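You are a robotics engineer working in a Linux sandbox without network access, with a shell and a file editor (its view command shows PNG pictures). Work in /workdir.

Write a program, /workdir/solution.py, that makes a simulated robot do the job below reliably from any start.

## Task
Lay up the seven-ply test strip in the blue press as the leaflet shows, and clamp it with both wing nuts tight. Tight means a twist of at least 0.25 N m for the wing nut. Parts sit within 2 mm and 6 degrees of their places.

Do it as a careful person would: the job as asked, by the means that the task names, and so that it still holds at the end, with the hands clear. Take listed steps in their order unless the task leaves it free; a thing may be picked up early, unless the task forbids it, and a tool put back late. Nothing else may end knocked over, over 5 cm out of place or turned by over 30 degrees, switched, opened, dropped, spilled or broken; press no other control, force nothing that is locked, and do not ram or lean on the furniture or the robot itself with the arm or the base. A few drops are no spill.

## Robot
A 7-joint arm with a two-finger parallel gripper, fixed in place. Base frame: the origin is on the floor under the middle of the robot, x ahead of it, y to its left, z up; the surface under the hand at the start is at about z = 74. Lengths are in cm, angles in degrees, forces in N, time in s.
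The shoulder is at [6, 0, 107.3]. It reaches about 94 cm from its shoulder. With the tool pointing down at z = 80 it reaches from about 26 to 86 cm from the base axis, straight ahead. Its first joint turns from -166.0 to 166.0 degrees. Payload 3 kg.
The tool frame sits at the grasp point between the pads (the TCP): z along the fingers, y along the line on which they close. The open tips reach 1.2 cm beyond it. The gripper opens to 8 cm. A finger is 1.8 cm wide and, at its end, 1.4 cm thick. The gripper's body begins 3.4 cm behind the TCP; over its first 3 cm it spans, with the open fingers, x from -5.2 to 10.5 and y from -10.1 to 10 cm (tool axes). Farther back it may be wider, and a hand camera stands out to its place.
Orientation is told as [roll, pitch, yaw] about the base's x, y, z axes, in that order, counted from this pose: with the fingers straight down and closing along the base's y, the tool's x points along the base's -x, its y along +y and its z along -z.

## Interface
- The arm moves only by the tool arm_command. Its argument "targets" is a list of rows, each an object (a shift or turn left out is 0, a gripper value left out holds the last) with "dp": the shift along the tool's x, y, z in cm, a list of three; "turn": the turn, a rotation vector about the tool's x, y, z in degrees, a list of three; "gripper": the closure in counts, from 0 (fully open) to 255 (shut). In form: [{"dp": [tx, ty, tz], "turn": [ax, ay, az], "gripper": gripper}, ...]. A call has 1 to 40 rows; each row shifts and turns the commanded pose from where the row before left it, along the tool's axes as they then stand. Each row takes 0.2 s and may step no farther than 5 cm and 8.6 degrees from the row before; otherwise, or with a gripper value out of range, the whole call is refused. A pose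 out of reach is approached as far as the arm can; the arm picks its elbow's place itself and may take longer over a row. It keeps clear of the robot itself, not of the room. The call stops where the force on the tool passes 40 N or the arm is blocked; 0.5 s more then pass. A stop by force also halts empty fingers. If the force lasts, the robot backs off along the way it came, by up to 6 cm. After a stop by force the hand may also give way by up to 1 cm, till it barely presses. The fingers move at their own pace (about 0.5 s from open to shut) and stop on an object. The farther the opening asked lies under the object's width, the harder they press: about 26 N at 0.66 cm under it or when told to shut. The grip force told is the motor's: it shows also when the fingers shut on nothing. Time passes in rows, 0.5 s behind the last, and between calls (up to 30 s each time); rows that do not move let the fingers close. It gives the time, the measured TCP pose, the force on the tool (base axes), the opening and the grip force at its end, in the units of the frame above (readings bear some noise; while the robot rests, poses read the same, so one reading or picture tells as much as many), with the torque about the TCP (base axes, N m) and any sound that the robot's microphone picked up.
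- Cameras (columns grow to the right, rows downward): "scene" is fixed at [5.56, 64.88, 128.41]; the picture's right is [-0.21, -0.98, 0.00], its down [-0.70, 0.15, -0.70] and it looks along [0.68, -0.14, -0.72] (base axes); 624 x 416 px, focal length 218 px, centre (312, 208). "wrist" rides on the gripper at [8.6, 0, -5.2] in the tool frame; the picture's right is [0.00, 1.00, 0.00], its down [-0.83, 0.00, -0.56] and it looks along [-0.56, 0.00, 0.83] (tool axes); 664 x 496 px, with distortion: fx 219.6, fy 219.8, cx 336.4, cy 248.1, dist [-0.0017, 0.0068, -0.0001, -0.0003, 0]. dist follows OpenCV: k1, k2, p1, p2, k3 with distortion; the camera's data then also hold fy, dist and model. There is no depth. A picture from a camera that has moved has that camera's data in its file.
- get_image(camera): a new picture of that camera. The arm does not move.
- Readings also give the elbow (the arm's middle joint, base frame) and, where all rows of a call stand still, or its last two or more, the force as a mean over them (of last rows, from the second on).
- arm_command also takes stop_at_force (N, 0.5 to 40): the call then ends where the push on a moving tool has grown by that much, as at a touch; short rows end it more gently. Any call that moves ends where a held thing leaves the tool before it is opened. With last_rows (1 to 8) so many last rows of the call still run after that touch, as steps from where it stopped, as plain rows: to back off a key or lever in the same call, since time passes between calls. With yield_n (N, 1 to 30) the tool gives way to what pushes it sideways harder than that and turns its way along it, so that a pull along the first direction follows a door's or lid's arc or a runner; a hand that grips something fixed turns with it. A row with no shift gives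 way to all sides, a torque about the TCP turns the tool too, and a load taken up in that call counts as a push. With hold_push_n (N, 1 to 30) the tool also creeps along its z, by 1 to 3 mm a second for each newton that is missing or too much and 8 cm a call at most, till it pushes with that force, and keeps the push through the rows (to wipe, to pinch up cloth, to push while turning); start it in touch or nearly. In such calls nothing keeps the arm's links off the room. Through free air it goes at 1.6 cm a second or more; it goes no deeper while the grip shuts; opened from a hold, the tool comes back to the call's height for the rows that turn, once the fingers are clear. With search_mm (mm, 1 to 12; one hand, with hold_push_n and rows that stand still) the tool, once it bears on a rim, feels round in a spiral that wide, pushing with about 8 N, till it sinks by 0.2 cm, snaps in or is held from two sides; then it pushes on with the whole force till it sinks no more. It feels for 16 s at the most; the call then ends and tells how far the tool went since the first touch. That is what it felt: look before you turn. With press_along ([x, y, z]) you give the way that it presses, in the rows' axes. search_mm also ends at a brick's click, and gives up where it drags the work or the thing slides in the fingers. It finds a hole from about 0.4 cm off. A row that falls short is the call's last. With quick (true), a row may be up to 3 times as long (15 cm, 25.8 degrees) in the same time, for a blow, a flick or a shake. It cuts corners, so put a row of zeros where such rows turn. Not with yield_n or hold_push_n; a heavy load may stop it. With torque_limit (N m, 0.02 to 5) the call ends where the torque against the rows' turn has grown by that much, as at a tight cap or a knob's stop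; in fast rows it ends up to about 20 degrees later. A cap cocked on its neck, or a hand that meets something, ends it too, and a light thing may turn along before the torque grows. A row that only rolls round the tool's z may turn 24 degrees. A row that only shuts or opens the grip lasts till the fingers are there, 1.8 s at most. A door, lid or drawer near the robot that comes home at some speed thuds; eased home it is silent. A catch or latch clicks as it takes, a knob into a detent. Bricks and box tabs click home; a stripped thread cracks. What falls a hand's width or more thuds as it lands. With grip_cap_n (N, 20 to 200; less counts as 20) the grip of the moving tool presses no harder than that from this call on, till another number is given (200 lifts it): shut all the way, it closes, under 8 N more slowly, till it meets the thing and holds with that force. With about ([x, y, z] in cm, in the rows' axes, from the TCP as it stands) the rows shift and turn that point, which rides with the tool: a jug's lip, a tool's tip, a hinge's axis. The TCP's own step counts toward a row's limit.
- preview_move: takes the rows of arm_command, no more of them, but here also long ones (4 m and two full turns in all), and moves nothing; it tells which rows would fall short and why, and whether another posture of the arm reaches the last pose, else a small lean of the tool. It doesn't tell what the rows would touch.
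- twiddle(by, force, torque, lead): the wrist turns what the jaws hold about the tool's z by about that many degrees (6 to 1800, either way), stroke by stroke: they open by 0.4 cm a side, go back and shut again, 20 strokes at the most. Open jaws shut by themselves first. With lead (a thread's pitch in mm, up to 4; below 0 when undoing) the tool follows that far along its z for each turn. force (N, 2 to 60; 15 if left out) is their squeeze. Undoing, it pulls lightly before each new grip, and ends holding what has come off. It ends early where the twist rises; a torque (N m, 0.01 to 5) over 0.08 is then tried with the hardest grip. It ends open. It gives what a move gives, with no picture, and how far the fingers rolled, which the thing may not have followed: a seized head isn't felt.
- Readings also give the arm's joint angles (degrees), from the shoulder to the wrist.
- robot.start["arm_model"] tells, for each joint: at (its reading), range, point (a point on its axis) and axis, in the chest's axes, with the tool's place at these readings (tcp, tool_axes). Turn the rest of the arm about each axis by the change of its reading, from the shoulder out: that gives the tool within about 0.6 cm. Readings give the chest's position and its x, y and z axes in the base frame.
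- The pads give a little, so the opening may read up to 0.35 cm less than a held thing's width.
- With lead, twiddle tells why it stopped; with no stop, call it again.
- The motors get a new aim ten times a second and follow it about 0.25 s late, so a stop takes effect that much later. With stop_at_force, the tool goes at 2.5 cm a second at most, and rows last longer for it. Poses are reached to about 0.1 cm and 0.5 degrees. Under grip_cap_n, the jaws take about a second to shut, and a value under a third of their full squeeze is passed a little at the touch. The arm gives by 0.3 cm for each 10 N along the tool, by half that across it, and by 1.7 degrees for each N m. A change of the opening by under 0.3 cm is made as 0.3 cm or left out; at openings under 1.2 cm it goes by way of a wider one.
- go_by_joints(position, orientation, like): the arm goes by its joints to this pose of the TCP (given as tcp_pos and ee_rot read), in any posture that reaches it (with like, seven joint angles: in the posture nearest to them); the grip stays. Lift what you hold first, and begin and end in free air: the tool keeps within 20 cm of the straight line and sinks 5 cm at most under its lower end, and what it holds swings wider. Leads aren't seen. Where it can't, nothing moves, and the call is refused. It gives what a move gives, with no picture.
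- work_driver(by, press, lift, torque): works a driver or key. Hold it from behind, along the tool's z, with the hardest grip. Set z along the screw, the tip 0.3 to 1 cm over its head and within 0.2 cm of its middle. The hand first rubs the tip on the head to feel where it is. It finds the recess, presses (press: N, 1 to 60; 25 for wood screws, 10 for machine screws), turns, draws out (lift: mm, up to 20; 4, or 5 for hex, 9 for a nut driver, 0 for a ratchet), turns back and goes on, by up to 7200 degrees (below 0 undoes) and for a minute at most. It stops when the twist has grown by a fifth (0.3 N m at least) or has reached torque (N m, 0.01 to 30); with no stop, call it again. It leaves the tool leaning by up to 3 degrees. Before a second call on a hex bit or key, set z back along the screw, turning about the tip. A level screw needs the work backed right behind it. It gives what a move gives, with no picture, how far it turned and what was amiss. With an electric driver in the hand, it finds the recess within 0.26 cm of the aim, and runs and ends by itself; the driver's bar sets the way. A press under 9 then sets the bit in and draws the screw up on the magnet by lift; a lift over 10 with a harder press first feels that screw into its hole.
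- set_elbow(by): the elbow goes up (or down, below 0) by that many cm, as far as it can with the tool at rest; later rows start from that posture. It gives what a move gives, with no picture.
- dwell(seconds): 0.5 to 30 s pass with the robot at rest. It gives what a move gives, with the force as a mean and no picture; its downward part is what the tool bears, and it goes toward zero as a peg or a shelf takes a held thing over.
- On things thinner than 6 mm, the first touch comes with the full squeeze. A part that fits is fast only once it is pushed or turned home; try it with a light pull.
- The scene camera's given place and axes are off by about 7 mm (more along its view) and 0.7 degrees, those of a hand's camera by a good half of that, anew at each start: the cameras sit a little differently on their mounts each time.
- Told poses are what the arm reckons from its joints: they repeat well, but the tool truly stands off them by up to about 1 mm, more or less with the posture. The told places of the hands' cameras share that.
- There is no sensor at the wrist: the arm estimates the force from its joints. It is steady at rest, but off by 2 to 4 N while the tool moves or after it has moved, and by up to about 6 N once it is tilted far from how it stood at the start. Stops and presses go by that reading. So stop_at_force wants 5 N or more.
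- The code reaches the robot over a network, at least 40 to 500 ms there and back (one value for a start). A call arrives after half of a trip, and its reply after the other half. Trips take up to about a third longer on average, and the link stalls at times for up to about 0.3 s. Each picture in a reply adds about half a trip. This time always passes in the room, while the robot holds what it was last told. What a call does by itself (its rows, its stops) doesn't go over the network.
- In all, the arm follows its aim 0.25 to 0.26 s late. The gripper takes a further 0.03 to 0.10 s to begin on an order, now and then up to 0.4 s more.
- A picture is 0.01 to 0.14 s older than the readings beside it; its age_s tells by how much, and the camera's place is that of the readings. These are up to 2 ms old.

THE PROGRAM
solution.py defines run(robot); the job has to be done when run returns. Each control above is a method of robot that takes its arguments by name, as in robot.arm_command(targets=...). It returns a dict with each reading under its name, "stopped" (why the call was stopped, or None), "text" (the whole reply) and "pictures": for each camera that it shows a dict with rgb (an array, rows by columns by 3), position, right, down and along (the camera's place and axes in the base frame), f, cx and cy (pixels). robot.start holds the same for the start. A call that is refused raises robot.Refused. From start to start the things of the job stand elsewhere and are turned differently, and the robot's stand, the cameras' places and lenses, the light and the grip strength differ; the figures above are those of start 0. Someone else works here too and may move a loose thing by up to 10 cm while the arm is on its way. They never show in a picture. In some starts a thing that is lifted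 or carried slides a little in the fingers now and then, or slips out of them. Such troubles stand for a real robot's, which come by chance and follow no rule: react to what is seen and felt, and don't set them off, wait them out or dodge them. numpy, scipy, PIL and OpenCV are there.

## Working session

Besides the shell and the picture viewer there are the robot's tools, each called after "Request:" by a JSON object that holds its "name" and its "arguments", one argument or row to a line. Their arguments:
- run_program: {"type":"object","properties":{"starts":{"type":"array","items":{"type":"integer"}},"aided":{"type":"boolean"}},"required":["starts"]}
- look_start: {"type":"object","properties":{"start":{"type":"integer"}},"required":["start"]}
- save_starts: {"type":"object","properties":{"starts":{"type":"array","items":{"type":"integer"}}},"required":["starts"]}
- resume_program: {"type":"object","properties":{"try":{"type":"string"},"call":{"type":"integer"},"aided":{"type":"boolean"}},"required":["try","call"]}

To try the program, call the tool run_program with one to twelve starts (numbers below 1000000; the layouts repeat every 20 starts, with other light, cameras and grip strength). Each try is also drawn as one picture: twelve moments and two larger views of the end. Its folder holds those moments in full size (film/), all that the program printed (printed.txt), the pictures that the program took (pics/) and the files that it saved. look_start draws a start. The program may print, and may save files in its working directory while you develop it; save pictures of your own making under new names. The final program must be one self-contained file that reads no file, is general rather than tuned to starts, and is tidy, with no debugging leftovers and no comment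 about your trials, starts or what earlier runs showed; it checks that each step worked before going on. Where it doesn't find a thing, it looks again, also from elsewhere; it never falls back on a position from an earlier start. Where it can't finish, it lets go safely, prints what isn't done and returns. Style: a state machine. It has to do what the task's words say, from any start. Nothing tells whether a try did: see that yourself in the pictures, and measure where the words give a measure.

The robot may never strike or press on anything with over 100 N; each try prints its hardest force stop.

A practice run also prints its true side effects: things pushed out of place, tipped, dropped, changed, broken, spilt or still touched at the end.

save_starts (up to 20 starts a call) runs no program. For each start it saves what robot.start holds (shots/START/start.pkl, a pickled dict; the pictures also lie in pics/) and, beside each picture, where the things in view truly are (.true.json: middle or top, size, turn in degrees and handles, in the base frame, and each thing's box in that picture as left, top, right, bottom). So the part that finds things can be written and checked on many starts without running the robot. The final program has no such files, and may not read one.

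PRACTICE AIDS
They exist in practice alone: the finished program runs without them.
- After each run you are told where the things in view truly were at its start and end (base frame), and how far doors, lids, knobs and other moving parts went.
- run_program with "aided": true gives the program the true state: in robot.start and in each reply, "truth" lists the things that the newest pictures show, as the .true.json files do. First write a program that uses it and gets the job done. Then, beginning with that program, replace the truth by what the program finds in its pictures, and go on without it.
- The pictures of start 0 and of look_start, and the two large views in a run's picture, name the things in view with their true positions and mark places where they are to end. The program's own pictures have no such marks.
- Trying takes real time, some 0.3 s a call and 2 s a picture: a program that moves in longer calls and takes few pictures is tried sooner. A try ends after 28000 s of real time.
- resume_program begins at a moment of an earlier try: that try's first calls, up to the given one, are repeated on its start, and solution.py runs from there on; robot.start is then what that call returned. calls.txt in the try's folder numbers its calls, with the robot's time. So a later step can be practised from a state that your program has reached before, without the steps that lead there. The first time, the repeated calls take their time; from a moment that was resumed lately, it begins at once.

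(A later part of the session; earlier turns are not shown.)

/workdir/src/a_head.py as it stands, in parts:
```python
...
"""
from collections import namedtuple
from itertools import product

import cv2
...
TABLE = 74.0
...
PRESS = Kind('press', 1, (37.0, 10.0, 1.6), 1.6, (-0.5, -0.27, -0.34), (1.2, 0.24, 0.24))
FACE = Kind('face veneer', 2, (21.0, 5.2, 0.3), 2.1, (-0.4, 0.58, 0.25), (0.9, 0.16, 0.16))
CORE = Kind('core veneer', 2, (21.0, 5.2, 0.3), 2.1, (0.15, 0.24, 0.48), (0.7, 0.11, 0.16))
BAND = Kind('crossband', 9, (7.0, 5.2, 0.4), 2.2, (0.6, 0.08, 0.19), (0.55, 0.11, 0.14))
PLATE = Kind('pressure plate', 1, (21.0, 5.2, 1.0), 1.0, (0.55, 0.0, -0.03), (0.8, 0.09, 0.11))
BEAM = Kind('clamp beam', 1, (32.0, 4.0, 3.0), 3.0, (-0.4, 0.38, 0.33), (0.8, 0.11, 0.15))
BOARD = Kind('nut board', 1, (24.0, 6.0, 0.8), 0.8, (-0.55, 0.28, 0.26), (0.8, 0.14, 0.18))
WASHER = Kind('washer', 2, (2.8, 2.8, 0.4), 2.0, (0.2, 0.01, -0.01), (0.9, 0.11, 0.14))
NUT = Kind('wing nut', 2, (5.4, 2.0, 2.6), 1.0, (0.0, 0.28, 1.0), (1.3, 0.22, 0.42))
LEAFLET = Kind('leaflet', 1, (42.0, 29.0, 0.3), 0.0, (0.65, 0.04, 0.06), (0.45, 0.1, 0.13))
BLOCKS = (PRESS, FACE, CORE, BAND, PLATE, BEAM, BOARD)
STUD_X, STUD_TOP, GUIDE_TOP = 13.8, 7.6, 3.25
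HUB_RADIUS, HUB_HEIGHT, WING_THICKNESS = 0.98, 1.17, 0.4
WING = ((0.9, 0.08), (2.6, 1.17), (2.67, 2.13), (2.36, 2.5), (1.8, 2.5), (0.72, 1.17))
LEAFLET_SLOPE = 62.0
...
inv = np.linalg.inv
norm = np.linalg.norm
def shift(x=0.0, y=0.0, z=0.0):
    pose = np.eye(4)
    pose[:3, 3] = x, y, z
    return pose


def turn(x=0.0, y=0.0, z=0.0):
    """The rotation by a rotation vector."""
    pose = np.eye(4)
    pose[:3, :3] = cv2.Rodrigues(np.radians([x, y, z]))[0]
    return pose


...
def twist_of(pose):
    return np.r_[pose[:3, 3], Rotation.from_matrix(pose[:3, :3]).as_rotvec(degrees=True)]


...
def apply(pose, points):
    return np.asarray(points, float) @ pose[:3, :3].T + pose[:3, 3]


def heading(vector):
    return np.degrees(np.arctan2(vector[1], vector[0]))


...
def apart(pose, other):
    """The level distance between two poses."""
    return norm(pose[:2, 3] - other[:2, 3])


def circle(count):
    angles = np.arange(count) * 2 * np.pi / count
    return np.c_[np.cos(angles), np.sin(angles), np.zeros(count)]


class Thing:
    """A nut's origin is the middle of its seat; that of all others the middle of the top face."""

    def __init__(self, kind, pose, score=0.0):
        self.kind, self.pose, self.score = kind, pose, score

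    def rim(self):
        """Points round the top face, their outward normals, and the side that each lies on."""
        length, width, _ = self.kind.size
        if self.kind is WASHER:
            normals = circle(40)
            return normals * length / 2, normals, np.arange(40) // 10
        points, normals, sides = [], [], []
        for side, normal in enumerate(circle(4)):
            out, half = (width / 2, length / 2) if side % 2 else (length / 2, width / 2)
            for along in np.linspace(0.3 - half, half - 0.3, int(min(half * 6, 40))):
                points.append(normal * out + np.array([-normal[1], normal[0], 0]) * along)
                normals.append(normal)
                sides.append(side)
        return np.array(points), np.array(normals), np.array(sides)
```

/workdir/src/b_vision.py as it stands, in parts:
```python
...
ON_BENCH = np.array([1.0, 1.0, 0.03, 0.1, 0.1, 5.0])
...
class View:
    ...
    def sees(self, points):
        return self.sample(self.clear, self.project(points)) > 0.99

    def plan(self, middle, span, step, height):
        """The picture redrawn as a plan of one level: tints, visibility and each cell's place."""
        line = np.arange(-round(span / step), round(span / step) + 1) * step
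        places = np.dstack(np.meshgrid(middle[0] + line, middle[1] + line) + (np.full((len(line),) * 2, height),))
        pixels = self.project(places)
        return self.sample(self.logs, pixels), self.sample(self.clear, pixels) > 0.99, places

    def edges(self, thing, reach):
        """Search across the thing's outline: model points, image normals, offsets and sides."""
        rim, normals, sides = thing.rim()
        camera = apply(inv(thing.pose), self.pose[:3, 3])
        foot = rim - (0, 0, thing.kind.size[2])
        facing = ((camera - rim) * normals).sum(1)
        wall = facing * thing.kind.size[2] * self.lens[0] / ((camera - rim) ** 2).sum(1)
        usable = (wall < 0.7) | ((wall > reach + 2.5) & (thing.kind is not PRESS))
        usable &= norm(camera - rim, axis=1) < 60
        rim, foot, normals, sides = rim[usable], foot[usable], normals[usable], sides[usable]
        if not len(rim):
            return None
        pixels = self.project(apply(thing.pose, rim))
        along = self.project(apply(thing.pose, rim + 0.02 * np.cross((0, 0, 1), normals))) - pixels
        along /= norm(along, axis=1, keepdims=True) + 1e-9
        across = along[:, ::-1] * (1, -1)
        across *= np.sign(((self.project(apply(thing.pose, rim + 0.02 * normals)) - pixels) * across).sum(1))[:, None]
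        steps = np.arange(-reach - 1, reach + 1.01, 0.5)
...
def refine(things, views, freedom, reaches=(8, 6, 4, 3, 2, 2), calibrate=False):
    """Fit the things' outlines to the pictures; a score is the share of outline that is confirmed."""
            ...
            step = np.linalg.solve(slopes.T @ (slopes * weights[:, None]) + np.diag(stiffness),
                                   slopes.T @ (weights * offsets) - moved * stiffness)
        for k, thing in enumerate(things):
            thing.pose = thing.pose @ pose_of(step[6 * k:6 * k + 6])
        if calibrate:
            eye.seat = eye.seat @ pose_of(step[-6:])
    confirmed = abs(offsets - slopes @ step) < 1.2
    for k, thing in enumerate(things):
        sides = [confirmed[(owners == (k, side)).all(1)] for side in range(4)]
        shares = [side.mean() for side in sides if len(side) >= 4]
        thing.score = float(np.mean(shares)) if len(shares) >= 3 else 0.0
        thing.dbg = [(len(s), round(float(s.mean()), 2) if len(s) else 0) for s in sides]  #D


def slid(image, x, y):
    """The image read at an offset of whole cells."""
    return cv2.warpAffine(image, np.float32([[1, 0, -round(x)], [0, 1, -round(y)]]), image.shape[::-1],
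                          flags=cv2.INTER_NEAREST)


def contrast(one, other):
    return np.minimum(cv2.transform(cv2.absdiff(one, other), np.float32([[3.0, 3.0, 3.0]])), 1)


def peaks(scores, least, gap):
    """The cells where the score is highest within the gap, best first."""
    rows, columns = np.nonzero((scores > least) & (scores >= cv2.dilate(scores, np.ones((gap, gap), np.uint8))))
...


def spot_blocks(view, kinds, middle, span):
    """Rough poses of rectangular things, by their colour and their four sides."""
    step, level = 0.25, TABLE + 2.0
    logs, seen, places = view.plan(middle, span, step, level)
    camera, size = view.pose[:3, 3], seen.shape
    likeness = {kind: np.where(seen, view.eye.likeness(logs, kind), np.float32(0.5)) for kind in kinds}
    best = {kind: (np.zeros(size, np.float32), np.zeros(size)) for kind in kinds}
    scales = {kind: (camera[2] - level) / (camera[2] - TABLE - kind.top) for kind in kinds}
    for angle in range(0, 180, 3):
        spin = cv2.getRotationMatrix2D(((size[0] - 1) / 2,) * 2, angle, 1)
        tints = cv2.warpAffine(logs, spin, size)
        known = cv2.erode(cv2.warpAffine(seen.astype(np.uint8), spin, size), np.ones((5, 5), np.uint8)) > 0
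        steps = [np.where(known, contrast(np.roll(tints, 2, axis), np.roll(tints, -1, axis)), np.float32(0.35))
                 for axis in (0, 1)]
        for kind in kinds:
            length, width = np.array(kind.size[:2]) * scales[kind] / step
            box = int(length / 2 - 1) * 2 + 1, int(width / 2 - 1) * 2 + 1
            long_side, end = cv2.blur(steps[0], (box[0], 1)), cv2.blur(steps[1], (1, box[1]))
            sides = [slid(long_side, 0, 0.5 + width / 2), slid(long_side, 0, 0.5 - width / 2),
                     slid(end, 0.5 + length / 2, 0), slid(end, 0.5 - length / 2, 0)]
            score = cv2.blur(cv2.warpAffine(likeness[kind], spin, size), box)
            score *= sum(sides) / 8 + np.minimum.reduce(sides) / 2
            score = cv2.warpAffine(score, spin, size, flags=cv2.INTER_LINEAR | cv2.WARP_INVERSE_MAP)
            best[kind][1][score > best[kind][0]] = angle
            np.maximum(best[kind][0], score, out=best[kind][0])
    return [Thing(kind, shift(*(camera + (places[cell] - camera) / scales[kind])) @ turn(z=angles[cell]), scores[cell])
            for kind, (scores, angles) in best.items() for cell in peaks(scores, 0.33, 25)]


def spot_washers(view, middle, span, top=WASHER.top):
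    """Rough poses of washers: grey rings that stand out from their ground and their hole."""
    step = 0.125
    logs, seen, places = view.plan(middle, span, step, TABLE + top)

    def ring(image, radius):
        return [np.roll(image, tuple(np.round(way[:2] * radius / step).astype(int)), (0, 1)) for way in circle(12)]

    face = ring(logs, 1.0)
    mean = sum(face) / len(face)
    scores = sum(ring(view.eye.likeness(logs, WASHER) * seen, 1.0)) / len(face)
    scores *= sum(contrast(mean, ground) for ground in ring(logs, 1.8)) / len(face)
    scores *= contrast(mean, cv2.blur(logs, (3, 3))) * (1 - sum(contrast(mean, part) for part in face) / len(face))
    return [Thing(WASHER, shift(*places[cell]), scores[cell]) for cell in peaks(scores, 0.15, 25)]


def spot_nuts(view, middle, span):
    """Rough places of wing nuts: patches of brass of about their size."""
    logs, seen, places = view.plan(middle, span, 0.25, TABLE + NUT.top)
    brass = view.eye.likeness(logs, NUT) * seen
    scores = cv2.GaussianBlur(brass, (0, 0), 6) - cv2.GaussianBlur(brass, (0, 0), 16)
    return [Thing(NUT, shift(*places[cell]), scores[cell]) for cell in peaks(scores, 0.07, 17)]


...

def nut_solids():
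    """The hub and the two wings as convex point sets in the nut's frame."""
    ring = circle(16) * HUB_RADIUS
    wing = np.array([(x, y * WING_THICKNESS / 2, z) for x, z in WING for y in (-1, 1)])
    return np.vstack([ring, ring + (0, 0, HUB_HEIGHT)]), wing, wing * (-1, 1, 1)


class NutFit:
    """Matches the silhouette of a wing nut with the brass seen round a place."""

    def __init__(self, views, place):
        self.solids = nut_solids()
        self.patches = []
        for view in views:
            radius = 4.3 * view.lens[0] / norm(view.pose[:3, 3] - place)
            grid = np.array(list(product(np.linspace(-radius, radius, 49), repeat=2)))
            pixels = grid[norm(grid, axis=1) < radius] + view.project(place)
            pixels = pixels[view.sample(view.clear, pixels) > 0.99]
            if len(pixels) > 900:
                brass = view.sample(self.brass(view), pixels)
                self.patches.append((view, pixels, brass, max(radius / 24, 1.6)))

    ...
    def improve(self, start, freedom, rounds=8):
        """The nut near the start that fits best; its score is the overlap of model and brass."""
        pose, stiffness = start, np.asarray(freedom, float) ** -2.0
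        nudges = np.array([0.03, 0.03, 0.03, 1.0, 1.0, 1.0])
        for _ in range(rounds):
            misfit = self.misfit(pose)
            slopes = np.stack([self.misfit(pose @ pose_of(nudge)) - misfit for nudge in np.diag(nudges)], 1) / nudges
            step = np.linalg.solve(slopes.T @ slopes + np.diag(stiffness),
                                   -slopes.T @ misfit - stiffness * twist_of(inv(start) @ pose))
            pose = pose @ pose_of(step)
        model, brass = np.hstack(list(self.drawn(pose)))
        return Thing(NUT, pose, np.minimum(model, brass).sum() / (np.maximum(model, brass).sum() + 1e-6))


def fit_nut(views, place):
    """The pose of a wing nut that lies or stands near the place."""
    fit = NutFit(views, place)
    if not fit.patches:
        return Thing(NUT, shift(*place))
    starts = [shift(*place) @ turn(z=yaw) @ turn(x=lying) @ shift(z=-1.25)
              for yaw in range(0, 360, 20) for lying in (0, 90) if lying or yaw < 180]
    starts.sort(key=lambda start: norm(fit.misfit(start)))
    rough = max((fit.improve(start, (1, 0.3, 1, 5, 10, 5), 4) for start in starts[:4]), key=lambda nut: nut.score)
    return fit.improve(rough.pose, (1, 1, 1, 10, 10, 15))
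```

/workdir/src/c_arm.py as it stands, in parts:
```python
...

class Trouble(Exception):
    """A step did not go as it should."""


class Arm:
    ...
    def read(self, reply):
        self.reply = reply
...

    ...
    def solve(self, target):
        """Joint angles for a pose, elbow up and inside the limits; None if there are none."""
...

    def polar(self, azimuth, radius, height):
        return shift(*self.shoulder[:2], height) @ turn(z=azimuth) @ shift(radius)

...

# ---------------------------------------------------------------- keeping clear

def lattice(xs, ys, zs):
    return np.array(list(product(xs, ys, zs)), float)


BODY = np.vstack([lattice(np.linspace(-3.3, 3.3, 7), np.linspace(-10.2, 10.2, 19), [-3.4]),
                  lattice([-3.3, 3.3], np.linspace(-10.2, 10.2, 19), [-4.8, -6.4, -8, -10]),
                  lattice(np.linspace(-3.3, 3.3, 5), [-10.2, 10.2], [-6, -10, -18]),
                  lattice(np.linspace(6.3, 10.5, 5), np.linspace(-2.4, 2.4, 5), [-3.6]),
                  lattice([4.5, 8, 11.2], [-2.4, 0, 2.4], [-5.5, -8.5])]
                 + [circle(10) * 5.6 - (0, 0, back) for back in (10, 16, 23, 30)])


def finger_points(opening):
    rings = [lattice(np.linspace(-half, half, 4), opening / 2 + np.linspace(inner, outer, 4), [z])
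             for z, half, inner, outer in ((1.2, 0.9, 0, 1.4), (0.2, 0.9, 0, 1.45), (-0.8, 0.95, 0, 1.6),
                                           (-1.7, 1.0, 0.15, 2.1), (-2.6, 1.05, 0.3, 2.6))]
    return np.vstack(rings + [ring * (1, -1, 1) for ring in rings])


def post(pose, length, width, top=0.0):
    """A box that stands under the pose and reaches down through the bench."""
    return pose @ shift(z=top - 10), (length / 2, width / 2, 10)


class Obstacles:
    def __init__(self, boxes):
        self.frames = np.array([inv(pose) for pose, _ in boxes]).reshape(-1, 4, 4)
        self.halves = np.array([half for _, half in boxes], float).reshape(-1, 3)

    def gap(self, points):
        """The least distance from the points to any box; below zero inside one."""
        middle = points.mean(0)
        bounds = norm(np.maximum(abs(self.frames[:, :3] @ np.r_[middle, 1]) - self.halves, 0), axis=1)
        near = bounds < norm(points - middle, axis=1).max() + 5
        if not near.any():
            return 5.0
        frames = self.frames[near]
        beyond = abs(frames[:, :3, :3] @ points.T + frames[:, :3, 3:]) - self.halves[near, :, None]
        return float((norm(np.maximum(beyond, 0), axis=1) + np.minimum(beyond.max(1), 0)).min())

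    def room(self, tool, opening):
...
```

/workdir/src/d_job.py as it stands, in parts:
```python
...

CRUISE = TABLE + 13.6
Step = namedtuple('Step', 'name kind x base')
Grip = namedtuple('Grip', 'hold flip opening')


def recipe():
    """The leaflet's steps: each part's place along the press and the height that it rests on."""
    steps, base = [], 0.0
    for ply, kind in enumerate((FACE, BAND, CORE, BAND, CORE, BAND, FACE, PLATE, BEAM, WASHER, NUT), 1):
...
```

View /workdir/v/m.png

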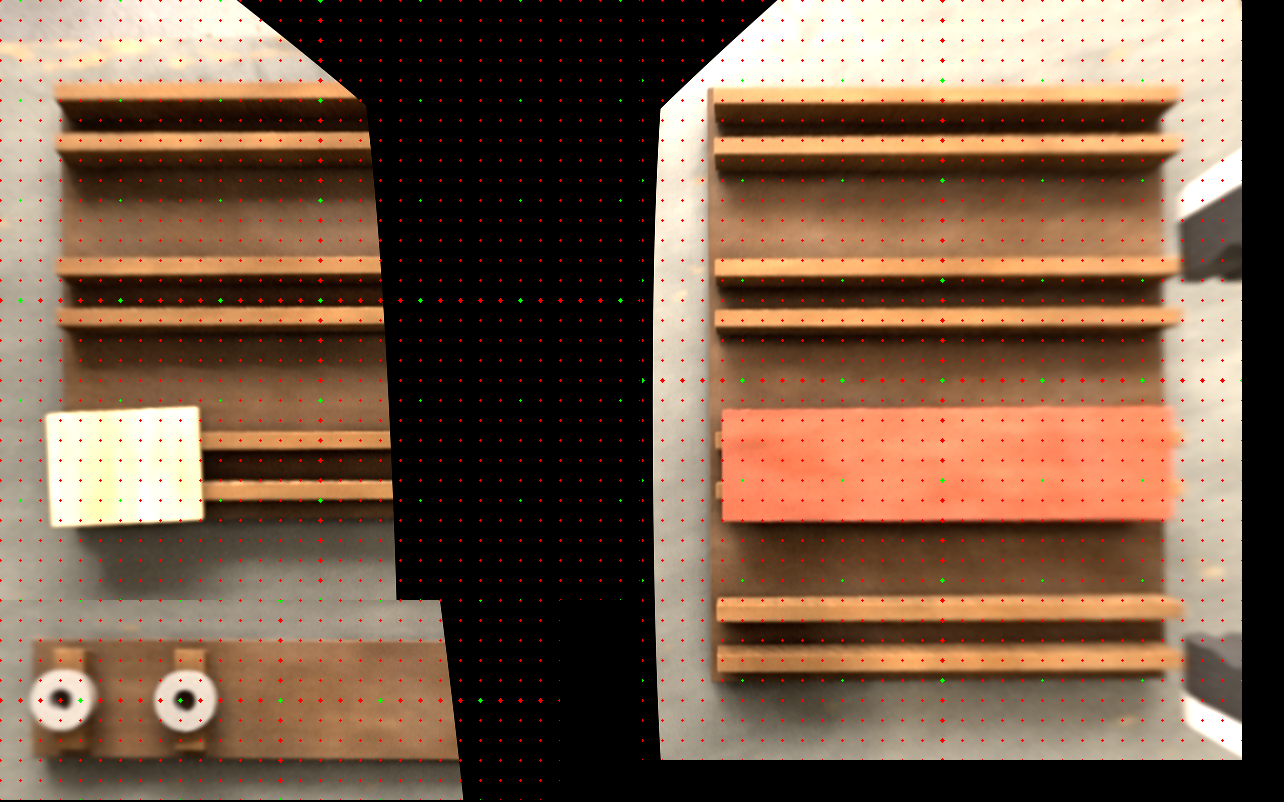

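```bash
cd /workdir && grep -E "placed|in hand|let go" runs/007_start5/log.txt | cut -c1-150 | head -70; grep -n -B12 -A3 "left the tool" runs/007_start6/log.txt | cut -c1-170 | tail -22
```

```text
  in hand [ 1.34  0.03 -0.72  0.12 -0.03 -0.2 ] [(0, 0), (27, 0.93), (15, 1.0), (28, 1.0)]
  in hand [ 1.31 -0.01 -0.72  0.19 -0.1  -0.27] [(0, 0), (26, 1.0), (15, 1.0), (28, 0.96)]
  let go [  0.04  -0.03   0.61  -0.16  -0.17 179.94]
  placed face veneer of ply 1 [-0.03  0.06  0.26  0.08  0.19 -0.09] [(15, 1.0), (40, 0.97), (15, 1.0), (40, 0.9)]
  in hand [ 0.   -0.09 -0.58 -1.28  0.02  0.18] [(15, 1.0), (4, 1.0), (15, 1.0), (4, 1.0)]
  in hand [-0.   -0.1  -0.6  -1.54  0.15  0.17] [(15, 1.0), (4, 1.0), (15, 1.0), (4, 1.0)]
  let go [ 7.04 -0.05  0.97  0.16  0.05  0.28]
  placed crossband 1 of ply 2 [ 0.04 -0.06  0.2  -0.03  0.3  -0.04] [(15, 0.87), (21, 0.81), (0, 0), (21, 1.0)]
  in hand [ 0.09 -0.07 -0.6  -1.06  0.07  0.45] [(15, 1.0), (4, 1.0), (15, 1.0), (3, 1.0)]
  in hand [ 0.06 -0.08 -0.6  -1.28  0.1   0.44] [(15, 1.0), (4, 1.0), (15, 1.0), (3, 1.0)]
  let go [ 0.07 -0.05  1.04 -0.18  0.1   0.05]
  placed crossband 2 of ply 2 [-0.06 -0.09  0.21  0.03  0.05 -0.47] [(15, 0.33), (21, 0.86), (0, 0), (21, 1.0)]
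  in hand [ 0.14 -0.   -0.68 -1.15  0.25 -0.04] [(15, 1.0), (4, 1.0), (15, 0.27), (4, 1.0)]
  in hand [ 0.12 -0.   -0.66 -1.81  0.31  0.08] [(15, 1.0), (4, 1.0), (15, 0.87), (4, 1.0)]
  let go [  -6.95    0.05    0.98    0.16    0.02 -179.91]
  placed crossband 3 of ply 2 [-0.   -0.04  0.19  0.07  0.31 -0.02] [(15, 0.67), (21, 0.95), (0, 0), (21, 0.71)]
  in hand [ 1.31  0.02 -0.71  0.41  0.26  0.12] [(0, 0), (27, 0.96), (15, 1.0), (28, 1.0)]
  in hand [ 1.3   0.05 -0.7   0.6   0.21  0.03] [(0, 0), (26, 1.0), (15, 1.0), (29, 0.93)]
  let go [  0.05  -0.02   1.3   -0.02   0.47 179.94]
  placed core veneer of ply 3 [-0.02 -0.01  0.24  0.06  0.25 -0.04] [(15, 0.93), (40, 0.97), (15, 0.87), (40, 0.82)]
  in hand [ 0.06 -0.08 -0.67 -1.31  0.12  0.31] [(15, 1.0), (4, 1.0), (15, 1.0), (4, 1.0)]
  in hand [ 0.01 -0.12 -0.63 -1.6   0.24  0.37] [(15, 1.0), (4, 1.0), (15, 1.0), (4, 1.0)]
  let go [ 7.   -0.07  1.67 -0.2   0.04  0.28]
  placed crossband 1 of ply 4 [ 0.03 -0.05  0.19 -0.03  0.39 -0.  ] [(15, 0.93), (21, 0.81), (0, 0), (21, 1.0)]
  in hand [ 0.06 -0.09 -0.56 -1.95 -0.07  0.68] [(15, 1.0), (4, 1.0), (15, 0.93), (3, 1.0)]
  in hand [ 0.03 -0.09 -0.51 -2.3   0.08  0.65] [(15, 1.0), (4, 1.0), (15, 1.0), (3, 1.0)]
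  let go [ 0.06 -0.08  1.79 -0.1  -0.03  0.06]
  placed crossband 2 of ply 4 [-0.06 -0.11  0.21 -0.05  0.12 -0.34] [(15, 0.73), (21, 0.9), (0, 0), (21, 1.0)]
  in hand [ 0.11 -0.01 -0.66 -1.02 -0.05  0.24] [(15, 1.0), (4, 1.0), (15, 0.87), (4, 1.0)]
  in hand [ 0.08  0.02 -0.66 -1.3   0.05  0.15] [(15, 1.0), (4, 1.0), (15, 0.8), (4, 1.0)]
  let go [  -6.97   -0.01    1.63    0.23   -0.16 -179.94]
  placed crossband 3 of ply 4 [-0.03  0.04  0.19  0.07  0.17  0.12] [(15, 0.67), (21, 0.9), (0, 0), (21, 0.76)]
  in hand [ 1.31 -0.12 -0.66 -0.97 -0.41  0.23] [(0, 0), (27, 1.0), (15, 0.73), (26, 1.0)]
  in hand [ 1.33 -0.1  -0.7  -0.81 -0.39  0.14] [(0, 0), (27, 0.93), (15, 0.73), (27, 1.0)]
  let go [-0.02 -0.04  1.99 -0.01 -0.09  0.15]
  placed core veneer of ply 5 [-0.02 -0.04  0.23 -0.11  0.29  0.06] [(15, 0.93), (40, 0.8), (15, 0.8), (40, 1.0)]
  in hand [-0.01 -0.09 -0.56 -1.13 -0.17  0.29] [(15, 1.0), (4, 1.0), (15, 1.0), (4, 1.0)]
  in hand [-0.   -0.08 -0.6  -1.25  0.02  0.22] [(15, 1.0), (4, 1.0), (15, 1.0), (4, 1.0)]
  let go [ 6.97 -0.04  2.34  0.15  0.02 -0.07]
  placed crossband 1 of ply 6 [-0.02 -0.08  0.16 -0.02  0.38 -0.14] [(15, 1.0), (21, 0.86), (0, 0), (21, 1.0)]
  in hand [ 0.06 -0.09 -0.53 -1.79  0.3   0.21] [(15, 1.0), (4, 1.0), (15, 0.87), (3, 1.0)]
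  in hand [ 0.34 -0.07 -0.61 -1.    1.29  0.05] [(15, 0.47), (4, 1.0), (15, 0.67), (2, 1.0)]
  let go [ 0.11 -0.06  2.41 -0.    0.19  0.17]
  placed crossband 2 of ply 6 [-0.22 -0.07  0.14 -0.01  0.45 -0.1 ] [(15, 1.0), (21, 0.9), (0, 0), (21, 1.0)]
  in hand [ 0.05 -0.   -0.66 -0.76 -0.07 -0.02] [(15, 1.0), (4, 1.0), (15, 0.67), (4, 1.0)]
  in hand [ 0.01 -0.   -0.65 -0.99  0.04 -0.12] [(15, 1.0), (4, 1.0), (15, 1.0), (4, 1.0)]
  let go [  -6.98   -0.02    2.44    0.54    0.14 -179.81]
  placed crossband 3 of ply 6 [-0.04  0.    0.15  0.01  0.52  0.1 ] [(15, 1.0), (21, 1.0), (0, 0), (21, 0.9)]
  in hand [ 1.34  0.04 -0.71  0.56 -0.01  0.08] [(0, 0), (26, 0.96), (15, 1.0), (29, 1.0)]
  in hand [ 1.28  0.03 -0.67  0.66  0.06  0.12] [(0, 0), (27, 1.0), (15, 1.0), (28, 0.93)]
  let go [   0.04    0.      2.73    0.25   -0.25 -179.97]
  placed face veneer of ply 7 [-0.02  0.03  0.15  0.    0.3   0.03] [(15, 1.0), (40, 0.93), (15, 1.0), (40, 0.9)]
  in hand [ -5.11  -0.1   -1.9   -0.04 -15.7   -0.02] [(15, 1.0), (22, 1.0), (0, 0), (22, 1.0)]
  in hand [ -5.11  -0.06  -1.92   0.15 -15.76  -0.11] [(15, 1.0), (22, 1.0), (0, 0), (22, 1.0)]
  let go [ 0.01 -0.03  3.52  0.23 -0.16 -0.05]
  placed pressure plate [-0.04 -0.04  0.2  -0.07 -0.2   0.02] [(15, 1.0), (39, 1.0), (0, 0), (39, 1.0)]
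  in hand [ 4.62 -0.11  0.49 -0.43 -8.12  0.17] [(0, 0), (14, 1.0), (0, 0), (12, 1.0)]
  in hand [ 4.61 -0.1   0.51 -0.4  -8.1   0.16] [(0, 0), (13, 1.0), (0, 0), (12, 1.0)]
  let go [-0.02  0.08  6.44  0.1   0.2  -0.15]
  placed clamp beam [ 0.02 -0.07 -0.06  0.07 -0.13 -0.02] [(0, 0), (36, 0.97), (12, 1.0), (36, 0.72)]
  in hand [-0.12 -0.04 -0.79 -0.06 -0.38 -0.1 ] [(5, 1.0), (3, 1.0), (4, 0.75), (3, 1.0)]
  in hand [-0.03 -0.04 -0.8  -0.05 -0.16 -0.1 ] [(5, 1.0), (4, 1.0), (4, 0.25), (3, 0.67)]
  let go [ 13.78  -0.03   8.12  -0.19  -0.12 -29.89]
  placed washer 1 [ 0.07 -0.12  0.07  0.   -0.19  0.  ] [(10, 1.0), (2, 1.0), (2, 1.0), (10, 1.0)]
89-  held [ 1.32  0.   -0.7   0.1   0.   -0.05]
90-   #31 pic
91-   view 31 [0.3355, -0.9421, 0.0016, 58.7, -0.9421, -0.3355, 0.0006, 2.2, 0.0, -0.0017, -1.0, 77.09] 5.09
92-   #32 arm t=64 p=[58.62, 2.16, 87.5] r=[0.0, -0.1, 109.6] F=[-0.4, 2.7, 1.0] T=[-0.41, -0.21, -0.13] w=5.09 g=38  joints allow a turn about the tool's z of: [260.0, -
93-== carry [0 laid] after call 32 t=64 cpu=23
94:   #33 go_ t=66 p=[47.8, 34.51, 87.55] r=[0.1, 0.7, 133.6] F=[-0.3, 2.5, 1.5] T=[-0.33, -0.05, -0.02] w=0.00 g=24 STOP the held thing left the tool; the commanded pose
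95-Traceback (most recent call last):
96-  File "solution.py", line 1063, in run
97-    else: job.run()
98-          ~~~~~~~^^
99-  File "solution.py", line 645, in run
100-    state = state()
101-  File "solution.py", line 948, in carry
102-    self.travel(hover(self.goal @ inv(self.held)))
103-    ~~~~~~~~~~~^^^^^^^^^^^^^^^^^^^^^^^^^^^^^^^^^^^
104-  File "solution.py", line 773, in travel
105-    self.arm.swing(joints)
106-    ~~~~~~~~~~~~~~^^^^^^^^
107-  File "solution.py", line 536, in swing
108-    raise Trouble('the move was stopped: %s' % self.stopped)
109:<run_path>.Trouble: the move was stopped: the held thing left the tool; the commanded pose is now the measured one
110-
```

```bash
cd /workdir && python - <<'E'
p='src/a_head.py'; s=open(p).read()
a=s.index("class Thing:")
s=s[:a]+'''def lattice(xs, ys, zs):
    return np.array(list(product(xs, ys, zs)), float)


def level(pose, height):
    """The pose laid flat at a height."""
    return shift(*pose[:2, 3], height) @ turn(z=heading(pose[:3, 0]))


def differs(pose, other, distance, angle):
    twist = twist_of(inv(pose) @ other)
    return norm(twist[:3]) > distance or norm(twist[3:]) > angle


def solids(kind):
    """A thing's convex pieces, as point sets in its own frame."""
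    if kind is NUT:
        ring = circle(16) * HUB_RADIUS
        wing = np.array([(x, y * WING_THICKNESS / 2, z) for x, z in WING for y in (-1, 1)])
        return np.vstack([ring, ring + (0, 0, HUB_HEIGHT)]), wing, wing * (-1, 1, 1)
    rim = outline(kind)[0][::2]
    return np.vstack([rim, rim - (0, 0, kind.size[2])]),


@lru_cache(None)
def outline(kind):
    """Points on the edges of the top face, their outward normals, and the side that each lies on."""
    length, width, _ = kind.size
    edges = []
    for side, normal in enumerate(circle(4)):
        if kind is WASHER:
            edges += [(way * length / 2, way, side) for way in circle(40)[10 * side:10 * side + 10]]
        else:
            out, half = (width / 2, length / 2) if side % 2 else (length / 2, width / 2)
            edges += [(normal * out + np.cross((0, 0, along), normal), normal, side)
                      for along in np.linspace(0.3 - half, half - 0.3, int(min(half * 6, 40)))]
    for x, radius in {BEAM: ((STUD_X, 0.575), (-STUD_X, 0.575)), WASHER: ((0, 0.53),)}.get(kind, ()):
        edges += [(way * radius + (x, 0, 0), -way, 4) for way in circle(16)]
    return tuple(np.array(column) for column in zip(*edges))


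class Thing:
    """A nut's origin is the middle of its seat; that of all others the middle of the top face."""

    def __init__(self, kind, pose, score=0.0):
        self.kind, self.pose = kind, pose
        self.score = self.weakest = score
        self.astray = self.examined = False

    @property
    def middle(self):
        return apply(self.pose, (0, 0, 1.2 if self.kind is NUT else 0))

    @property
    def confirmed(self):
        return self.score > 0.6 and self.weakest > 0.25

'''
s=s.replace("from collections import namedtuple\n","from collections import namedtuple\nfrom functools import lru_cache\n")
open(p,'w').write(s)

p='src/b_vision.py'; s=open(p).read()
s=s.replace("rim, normals, sides = thing.rim()","rim, normals, sides = outline(thing.kind)")
s=s.replace("        foot = rim - (0, 0, thing.kind.size[2])\n","").replace("rim, foot, normals, sides = rim[usable], foot[usable], normals[usable], sides[usable]","rim, normals, sides = rim[usable], normals[usable], sides[usable]")
s=s.replace("for side in range(4)]\n        shares","for side in range(5)]\n        shares")
s=s.replace("        thing.dbg =","        thing.weakest = min((side.mean() for side in sides[:4] if len(side) >= 8), default=thing.score)\n        thing.dbg =")
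a=s.index("def spot_blocks"); b=s.index("def spot_washers")
s=s[:a]+'''def spot_blocks(view, wanted, middle, span, least=0.33):
    """Rough poses of rectangular things, by their colour and their four sides; wanted are (kind, top) pairs."""
    step, plane = 0.25, TABLE + 2.0
    logs, seen, places = view.plan(middle, span, step, plane)
    camera, size = view.pose[:3, 3], seen.shape
    likeness = {kind: np.where(seen, view.eye.likeness(logs, kind), np.float32(0.5)) for kind, _ in wanted}
    best = [(kind, (camera[2] - plane) / (camera[2] - TABLE - top), np.zeros(size, np.float32), np.zeros(size))
            for kind, top in wanted]
    for angle in range(0, 180, 3):
        spin = cv2.getRotationMatrix2D(((size[0] - 1) / 2,) * 2, angle, 1)
        tints = cv2.warpAffine(logs, spin, size)
        known = cv2.erode(cv2.warpAffine(seen.astype(np.uint8), spin, size), np.ones((5, 5), np.uint8)) > 0
        steps = [np.where(known, contrast(np.roll(tints, 2, axis), np.roll(tints, -1, axis)), np.float32(0.35))
                 for axis in (0, 1)]
        for kind, scale, scores, angles in best:
            length, width = np.array(kind.size[:2]) * scale / step
            box = int(length / 2 - 1) * 2 + 1, int(width / 2 - 1) * 2 + 1
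            long_side, end = cv2.blur(steps[0], (box[0], 1)), cv2.blur(steps[1], (1, box[1]))
            sides = [slid(long_side, 0, 0.5 + width / 2), slid(long_side, 0, 0.5 - width / 2),
                     slid(end, 0.5 + length / 2, 0), slid(end, 0.5 - length / 2, 0)]
            score = cv2.blur(cv2.warpAffine(likeness[kind], spin, size), box)
            score *= sum(sides) / 8 + np.minimum.reduce(sides) / 2
            score = cv2.warpAffine(score, spin, size, flags=cv2.INTER_LINEAR | cv2.WARP_INVERSE_MAP)
            angles[score > scores] = angle
            np.maximum(scores, score, out=scores)
    return [Thing(kind, shift(*(camera + (places[cell] - camera) / scale)) @ turn(z=angles[cell]), scores[cell])
            for kind, scale, scores, angles in best for cell in peaks(scores, least, 25)]


'''+s[b:]
s=s.replace("def spot_washers(view, middle, span, top=WASHER.top):","def spot_washers(view, top, middle, span):")
s=s.replace("def spot_nuts(view, middle, span):","def spot_nuts(view, top, middle, span):").replace("TABLE + NUT.top)","TABLE + top)")
a=s.index("def nut_solids"); b=s.index("class NutFit")
s=s[:a]+s[b:]
s=s.replace("self.solids = nut_solids()","self.solids = solids(NUT)")
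s=s.replace('''        pose, stiffness = start, np.asarray(freedom, float) ** -2.0
''','''        if not self.patches:
            return Thing(NUT, start)
        pose, stiffness = start, np.asarray(freedom, float) ** -2.0
''')
s=s.replace('''    return fit.improve(rough.pose, (1, 1, 1, 10, 10, 15))
''','''    return fit.improve(rough.pose, (1, 1, 1, 10, 10, 15))


def remeasure(thing, views, freedom, reaches=(8, 6, 4, 3, 2, 2)):
    """The thing as the pictures show it near its known pose."""
    if thing.kind is NUT:
        return NutFit(views, thing.middle).improve(thing.pose, freedom)
    fitted = Thing(thing.kind, thing.pose)
    refine([fitted], views, freedom, reaches)
    return fitted


def fit_fallen(rough, views):
    """The pose of a part that may lie at any slope."""
    pitch = 12 if rough.kind.size[0] > 10 else 24
    fits = [remeasure(Thing(rough.kind, rough.pose @ turn(*slope, 0)), views, FALLEN, (12, 9, 6, 4, 3, 2))
            for slope in ((0, 0), (28, 0), (-28, 0), (0, pitch), (0, -pitch))]
    return remeasure(max(fits, key=lambda fit: fit.score + fit.weakest), views, FALLEN)
''')
s=s.replace("MOUNT = ","FALLEN = np.array([2.0, 2.0, 2.0, 20.0, 12.0, 12.0])\nMOUNT = ",1)
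open(p,'w').write(s)

p='src/c_arm.py'; s=open(p).read()
a=s.index("# ---------------------------------------------------------------- keeping clear")
s=s[:a]+'''# ---------------------------------------------------------------- keeping clear

BODY = np.vstack([lattice(np.linspace(-3.3, 3.3, 7), np.linspace(-10.2, 10.2, 19), [-3.3]),
                  lattice([-5.2, 3.3], np.linspace(-10.2, 10.2, 19), [-4.4, -6.4, -8, -10]),
                  lattice(np.linspace(-3.3, 3.3, 5), [-10.2, 10.2], [-6, -10, -18]),
                  lattice(np.linspace(4.5, 9.7, 6), np.linspace(-3, 3, 6), [-5.0]),
                  lattice([6, 8.5, 10.8], [-3, -1, 1, 3], [-6.6, -8.5])]
                 + [circle(14) * 5.6 - (0, 0, back) for back in (12, 16, 20, 25, 30)])


@lru_cache(256)
def finger_points(opening):
    rings = [lattice(np.linspace(-half, half, 4), opening / 2 + np.linspace(inner, outer, 4), [z])
             for z, half, inner, outer in ((1.2, 0.9, 0, 1.4), (0.2, 0.9, 0, 1.45), (-0.8, 0.95, 0, 1.6),
                                           (-1.7, 1.0, 0.15, 2.1), (-2.6, 1.05, 0.3, 2.6))]
    return np.vstack(rings + [ring * (1, -1, 1) for ring in rings])


def tip_depth(tool, opening=0.0):
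    """How far the lowest corner of the fingertips lies under the TCP."""
    return -(lattice((-0.9, 0.9), (-opening / 2, opening / 2), [1.2]) @ tool[2, :3]).min()


def post(pose, length, width, top=0.0):
    """A box that stands under the pose and reaches down through the bench."""
    return pose @ shift(z=top - 10), (length / 2, width / 2, 10)


class Obstacles:
    """The bench top and boxes on it."""

    def __init__(self, boxes=()):
        self.frames = np.array([inv(pose) for pose, _ in boxes]).reshape(-1, 4, 4)
        self.halves = np.array([half for _, half in boxes], float).reshape(-1, 3)

    def distances(self, points, within=5.0):
        """Each point's distance from the nearest box; below zero inside one."""
        middle = points.mean(0)
        bounds = norm(np.maximum(abs(self.frames[:, :3] @ np.r_[middle, 1]) - self.halves, 0), axis=1)
        near = bounds < norm(points - middle, axis=1).max() + within
        frames = self.frames[near]
        beyond = abs(frames[:, :3, :3] @ points.T + frames[:, :3, 3:]) - self.halves[near, :, None]
        return (norm(np.maximum(beyond, 0), axis=1) + np.minimum(beyond.max(1), 0)).min(0, initial=within)

    def gap(self, points):
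        return min(self.distances(points).min(), points[:, 2].min() - TABLE)

    def room(self, tool, opening, lift=0.0):
        """The room round the hand, whose body is to keep a little farther off than its fingers."""
        return min(self.gap(apply(shift(z=lift) @ tool, finger_points(opening))), self.gap(apply(tool, BODY)) - 0.3)

    def grip_room(self, tool, opening, width):
        """The room for a grip, in which the fingertips may come close to what is under them."""
        if any(self.gap(apply(tool, finger_points(span))) < 0.02 for span in (opening, width - 0.1)):
            return -1.0
        return self.room(tool, opening, 0.45)

'''
s=s.replace('''    def polar(self''','''    def over(self, tool):
        """The pose at cruising height over this one, or farther out where the arm would fold too far."""
        outward = tool[:2, 3] - self.shoulder[:2]
        for distance in (0, 3, 6, 9):
            high = hover(shift(*(outward / norm(outward) * distance)) @ tool)
            if self.solve(high) is not None:
                return high
        return None

    def posture(self, tool):
        """Joint angles for a pose that can be reached by a straight way from above; else None."""
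        low = self.solve(tool)
        high = None if low is None else self.over(tool)
        return low if high is not None and abs(low - self.solve(high)).max() < 50 else None

    def polar(self''')
s=s.replace('''class Trouble(Exception):''','''CRUISE = TABLE + 13.6


def hover(tool, height=CRUISE):
    return shift(z=height - tool[2, 3]) @ tool


class Trouble(Exception):''')
open(p,'w').write(s)
E
git init -q . 2>/dev/null; cp src/d_job.py old_d_job.py; rm src/d_job.py
cat > src/d_bench.py <<'E'

# ---------------------------------------------------------------- the bench as it is known

class Bench:
    """The press, the leaflet, the parts that wait or are laid, and the racks under them."""

    def __init__(self, shoulder):
        self.shoulder = shoulder
        self.press = self.leaflet = None
        self.waiting, self.laid, self.homes, self.racks = [], [], [], []

    def furnish(self):
        """Note where each part was found, and the racks that the plies and the washers lie on."""
        self.homes = [Thing(thing.kind, thing.pose) for thing in self.waiting if thing.kind is not NUT]
        raised = [home for home in self.homes if home.pose[2, 3] > TABLE + 1.5]
        for kinds in ((FACE, CORE), (BAND,)):
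            plies = [home for home in raised if home.kind in kinds]
            if plies:
                middle, (length, width), angle = cv2.minAreaRect(self.footprint(plies))
                self.racks.append(post(shift(*middle, TABLE + 0.8) @ turn(z=angle), length + 1.2, width + 1.2))
                self.racks += [post(level(ply.pose, TABLE + 1.7), ply.kind.size[0] + 1.6, 3.3) for ply in plies]
        washers = [home.middle for home in raised if home.kind is WASHER]
        for middle in washers:
            block = shift(*middle[:2], TABLE + 1.55) @ turn(z=heading(washers[0] - washers[-1]))
            self.racks.append(post(block, 1.6 if len(washers) > 1 else 4.8, 4.8))

    @staticmethod
    def footprint(things):
        return np.vstack([apply(thing.pose, outline(thing.kind)[0]) for thing in things])[:, :2].astype(np.float32)

    def obstacles(self, without=None):
        boxes = list(self.racks)
        if self.press:
            press = self.press.pose
            boxes.append(post(press, *PRESS.size[:2]))
            for x, y in product((-1, 1), repeat=2):
                boxes += [post(press @ shift(x * along, y * 3.08), 1.4, 0.85, GUIDE_TOP) for along in (3.5, 9.8)]
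                boxes.append(post(press @ shift(x * 16.9, y * 3.5), 1.3, 1.3, 0.6))
            for x in (-1, 1):
                boxes.append(post(press @ shift(x * 10.98), 0.8, 2.7, GUIDE_TOP))
                boxes.append(post(press @ shift(x * STUD_X), 1.1, 1.1, STUD_TOP))
        if self.leaflet:
            width, height, _ = LEAFLET.size
            face = self.leaflet.pose @ turn(x=-LEAFLET_SLOPE)
            boxes.append((face @ shift(0, -height / 2, -8), (width / 2 + 0.5, height / 2, 8.3)))
        for thing in self.waiting + self.laid:
            if thing is without:
                continue
            if thing.kind is NUT:
                boxes.append((thing.pose @ shift(z=1.3), np.array(NUT.size) / 2))
            else:
                boxes.append(post(thing.pose, *thing.kind.size[:2]))
        return Obstacles(boxes)

    def from_studs(self, place):
        """The level distance of a place from the line between the studs."""
        x, y, _ = apply(inv(self.press.pose), place)
        return np.hypot(max(abs(x) - STUD_X, 0), y)

    def in_press(self, thing):
        points = apply(inv(self.press.pose) @ thing.pose, np.vstack(solids(thing.kind)))
        return bool(((abs(points[:, 0]) < 16.3) & (abs(points[:, 1]) < 4.2)).any())

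    def free_places(self, without):
        """Places on the bare bench among the racks, away from the press, the roomiest first."""
        hull = cv2.convexHull(self.footprint([home for home in self.homes if home.kind is not WASHER] + [self.press]))
        places = apply(self.press.pose, lattice(np.arange(-40, 41, 2), np.arange(-20, 33, 2), [-PRESS.top]))
        places = places[[cv2.pointPolygonTest(hull, tuple(place[:2]), True) > 2.0 and self.from_studs(place) > 10
                         for place in places]]
        rooms = self.obstacles(without).distances(places + (0, 0, 0.5), 9.0)
        radii = norm(places[:, :2] - self.shoulder[:2], axis=1)
        chosen = []
        for k in np.argsort(0.4 * np.maximum(abs(radii - 52) - 16, 0) - rooms):
            if rooms[k] > 3.5 and all(norm(places[k] - other) > 3.5 for other in chosen):
                chosen.append(places[k])
        return chosen[:12]

    def on_leaflet(self, view, thing):
        """Whether the line of sight to the thing ends on the leaflet, which shows the parts too."""
        if not self.leaflet:
            return False
        face = inv(self.leaflet.pose @ turn(x=-LEAFLET_SLOPE))
        camera, place = apply(face, view.pose[:3, 3]), apply(face, thing.pose[:3, 3])
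        crossing = camera + (place - camera) * camera[2] / (camera[2] - place[2] + 1e-9)
        return place[2] < 0.5 and abs(crossing[0]) < LEAFLET.size[0] / 2 + 0.5 and crossing[1] < 0.5

    def known(self, thing, fallen):
        """Whether a find is one of the things already noted."""
        near = 1.5 if fallen else thing.kind.size[1] * 0.8
        return any(other.kind is thing.kind and norm((other.middle - thing.middle) * (1, 1, 0.7)) < near
                   for other in self.waiting + self.laid)

    def glimpse(self, views, kinds, middle, fallen):
        """Rough finds of these kinds, best first; fallen things may lie at any height."""
        wanted = [(kind, top) for kind in kinds
                  for top in (kind.size[2] % NUT.size[2] + np.arange(0, 8.1, 1.6) if fallen else [kind.top])]
        blocks = [pair for pair in wanted if pair[0] in BLOCKS]
        rough = []
        for view in views:
            area = (view.tool[:2, 3], 38) if middle is None else (middle, 24)
            seen = spot_blocks(view, blocks, *area, 0.2 if fallen else 0.33) if blocks else []
            for kind, top in wanted:
                if kind not in BLOCKS:
                    seen += (spot_nuts if kind is NUT else spot_washers)(view, top, *area)
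            rough += [thing for thing in seen if not self.on_leaflet(view, thing)
                      and 18 < apart(thing.pose, shift(*self.shoulder)) < 95]
        return sorted(rough, key=lambda thing: -thing.score)

    def spot(self, views, kinds, middle=None, fallen=False):
        """The things of these kinds that the pictures show and that are not yet known, best first."""
        rough, found = self.glimpse(views, kinds, middle, fallen), []
        for kind in kinds:
            distinct, gap = [], 1.5 if fallen else min(kind.size[0] * 0.7, 4.5)
            for thing in rough:
                if (thing.kind is kind and not self.known(thing, fallen)
                        and all(norm(thing.pose[:3, 3] - other.pose[:3, 3]) > gap for other in distinct)):
                    distinct.append(thing)
            for guess in distinct[:8 if fallen else kind.count + 2]:
                place = guess.pose[:3, 3]
                if kind is NUT:
                    nearest = sorted(views, key=lambda view: norm(view.pose[:3, 3] - place))
                    thing = fit_nut([view for view in nearest if view.sees(place[None])[0]][:3], place)
                    thing.score -= max(0, abs(thing.middle[2] - TABLE - 1.4) - (9 if fallen else 1.5))
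                elif fallen:
                    thing = fit_fallen(guess, views)
                    thing.score = (3 * thing.score + thing.weakest) / 4
                else:
                    thing = remeasure(guess, views, ON_BENCH * (1, 1, 10, 1, 1, 1))
                    thing.score = (thing.score + guess.score) / 2
                thing.astray = fallen
                log('spot', kind.name, '%.2f %.2f' % (guess.score, thing.score), twist_of(thing.pose))  #D
                if thing.score > (0.5 if kind in (PRESS, BOARD) else 0.62) and thing.middle[2] > TABLE - 0.2:
                    found.append(thing)
        return sorted(found, key=lambda thing: -thing.score)

    def note(self, found):
        """Add what is new among the finds to the things that wait."""
        for thing in found:
            count = sum(other.kind is thing.kind for other in self.waiting + self.laid)
            if (count < thing.kind.count and not self.known(thing, thing.astray)
                    and (thing.astray or self.from_studs(thing.middle) > 4.5)):
                self.waiting.append(thing)

    def missing(self):
        known = [thing.kind for thing in self.waiting + self.laid]
        return [kind for kind in (FACE, CORE, BAND, PLATE, BEAM, WASHER, NUT) if known.count(kind) < kind.count]

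E
```

```text
(no output)
```

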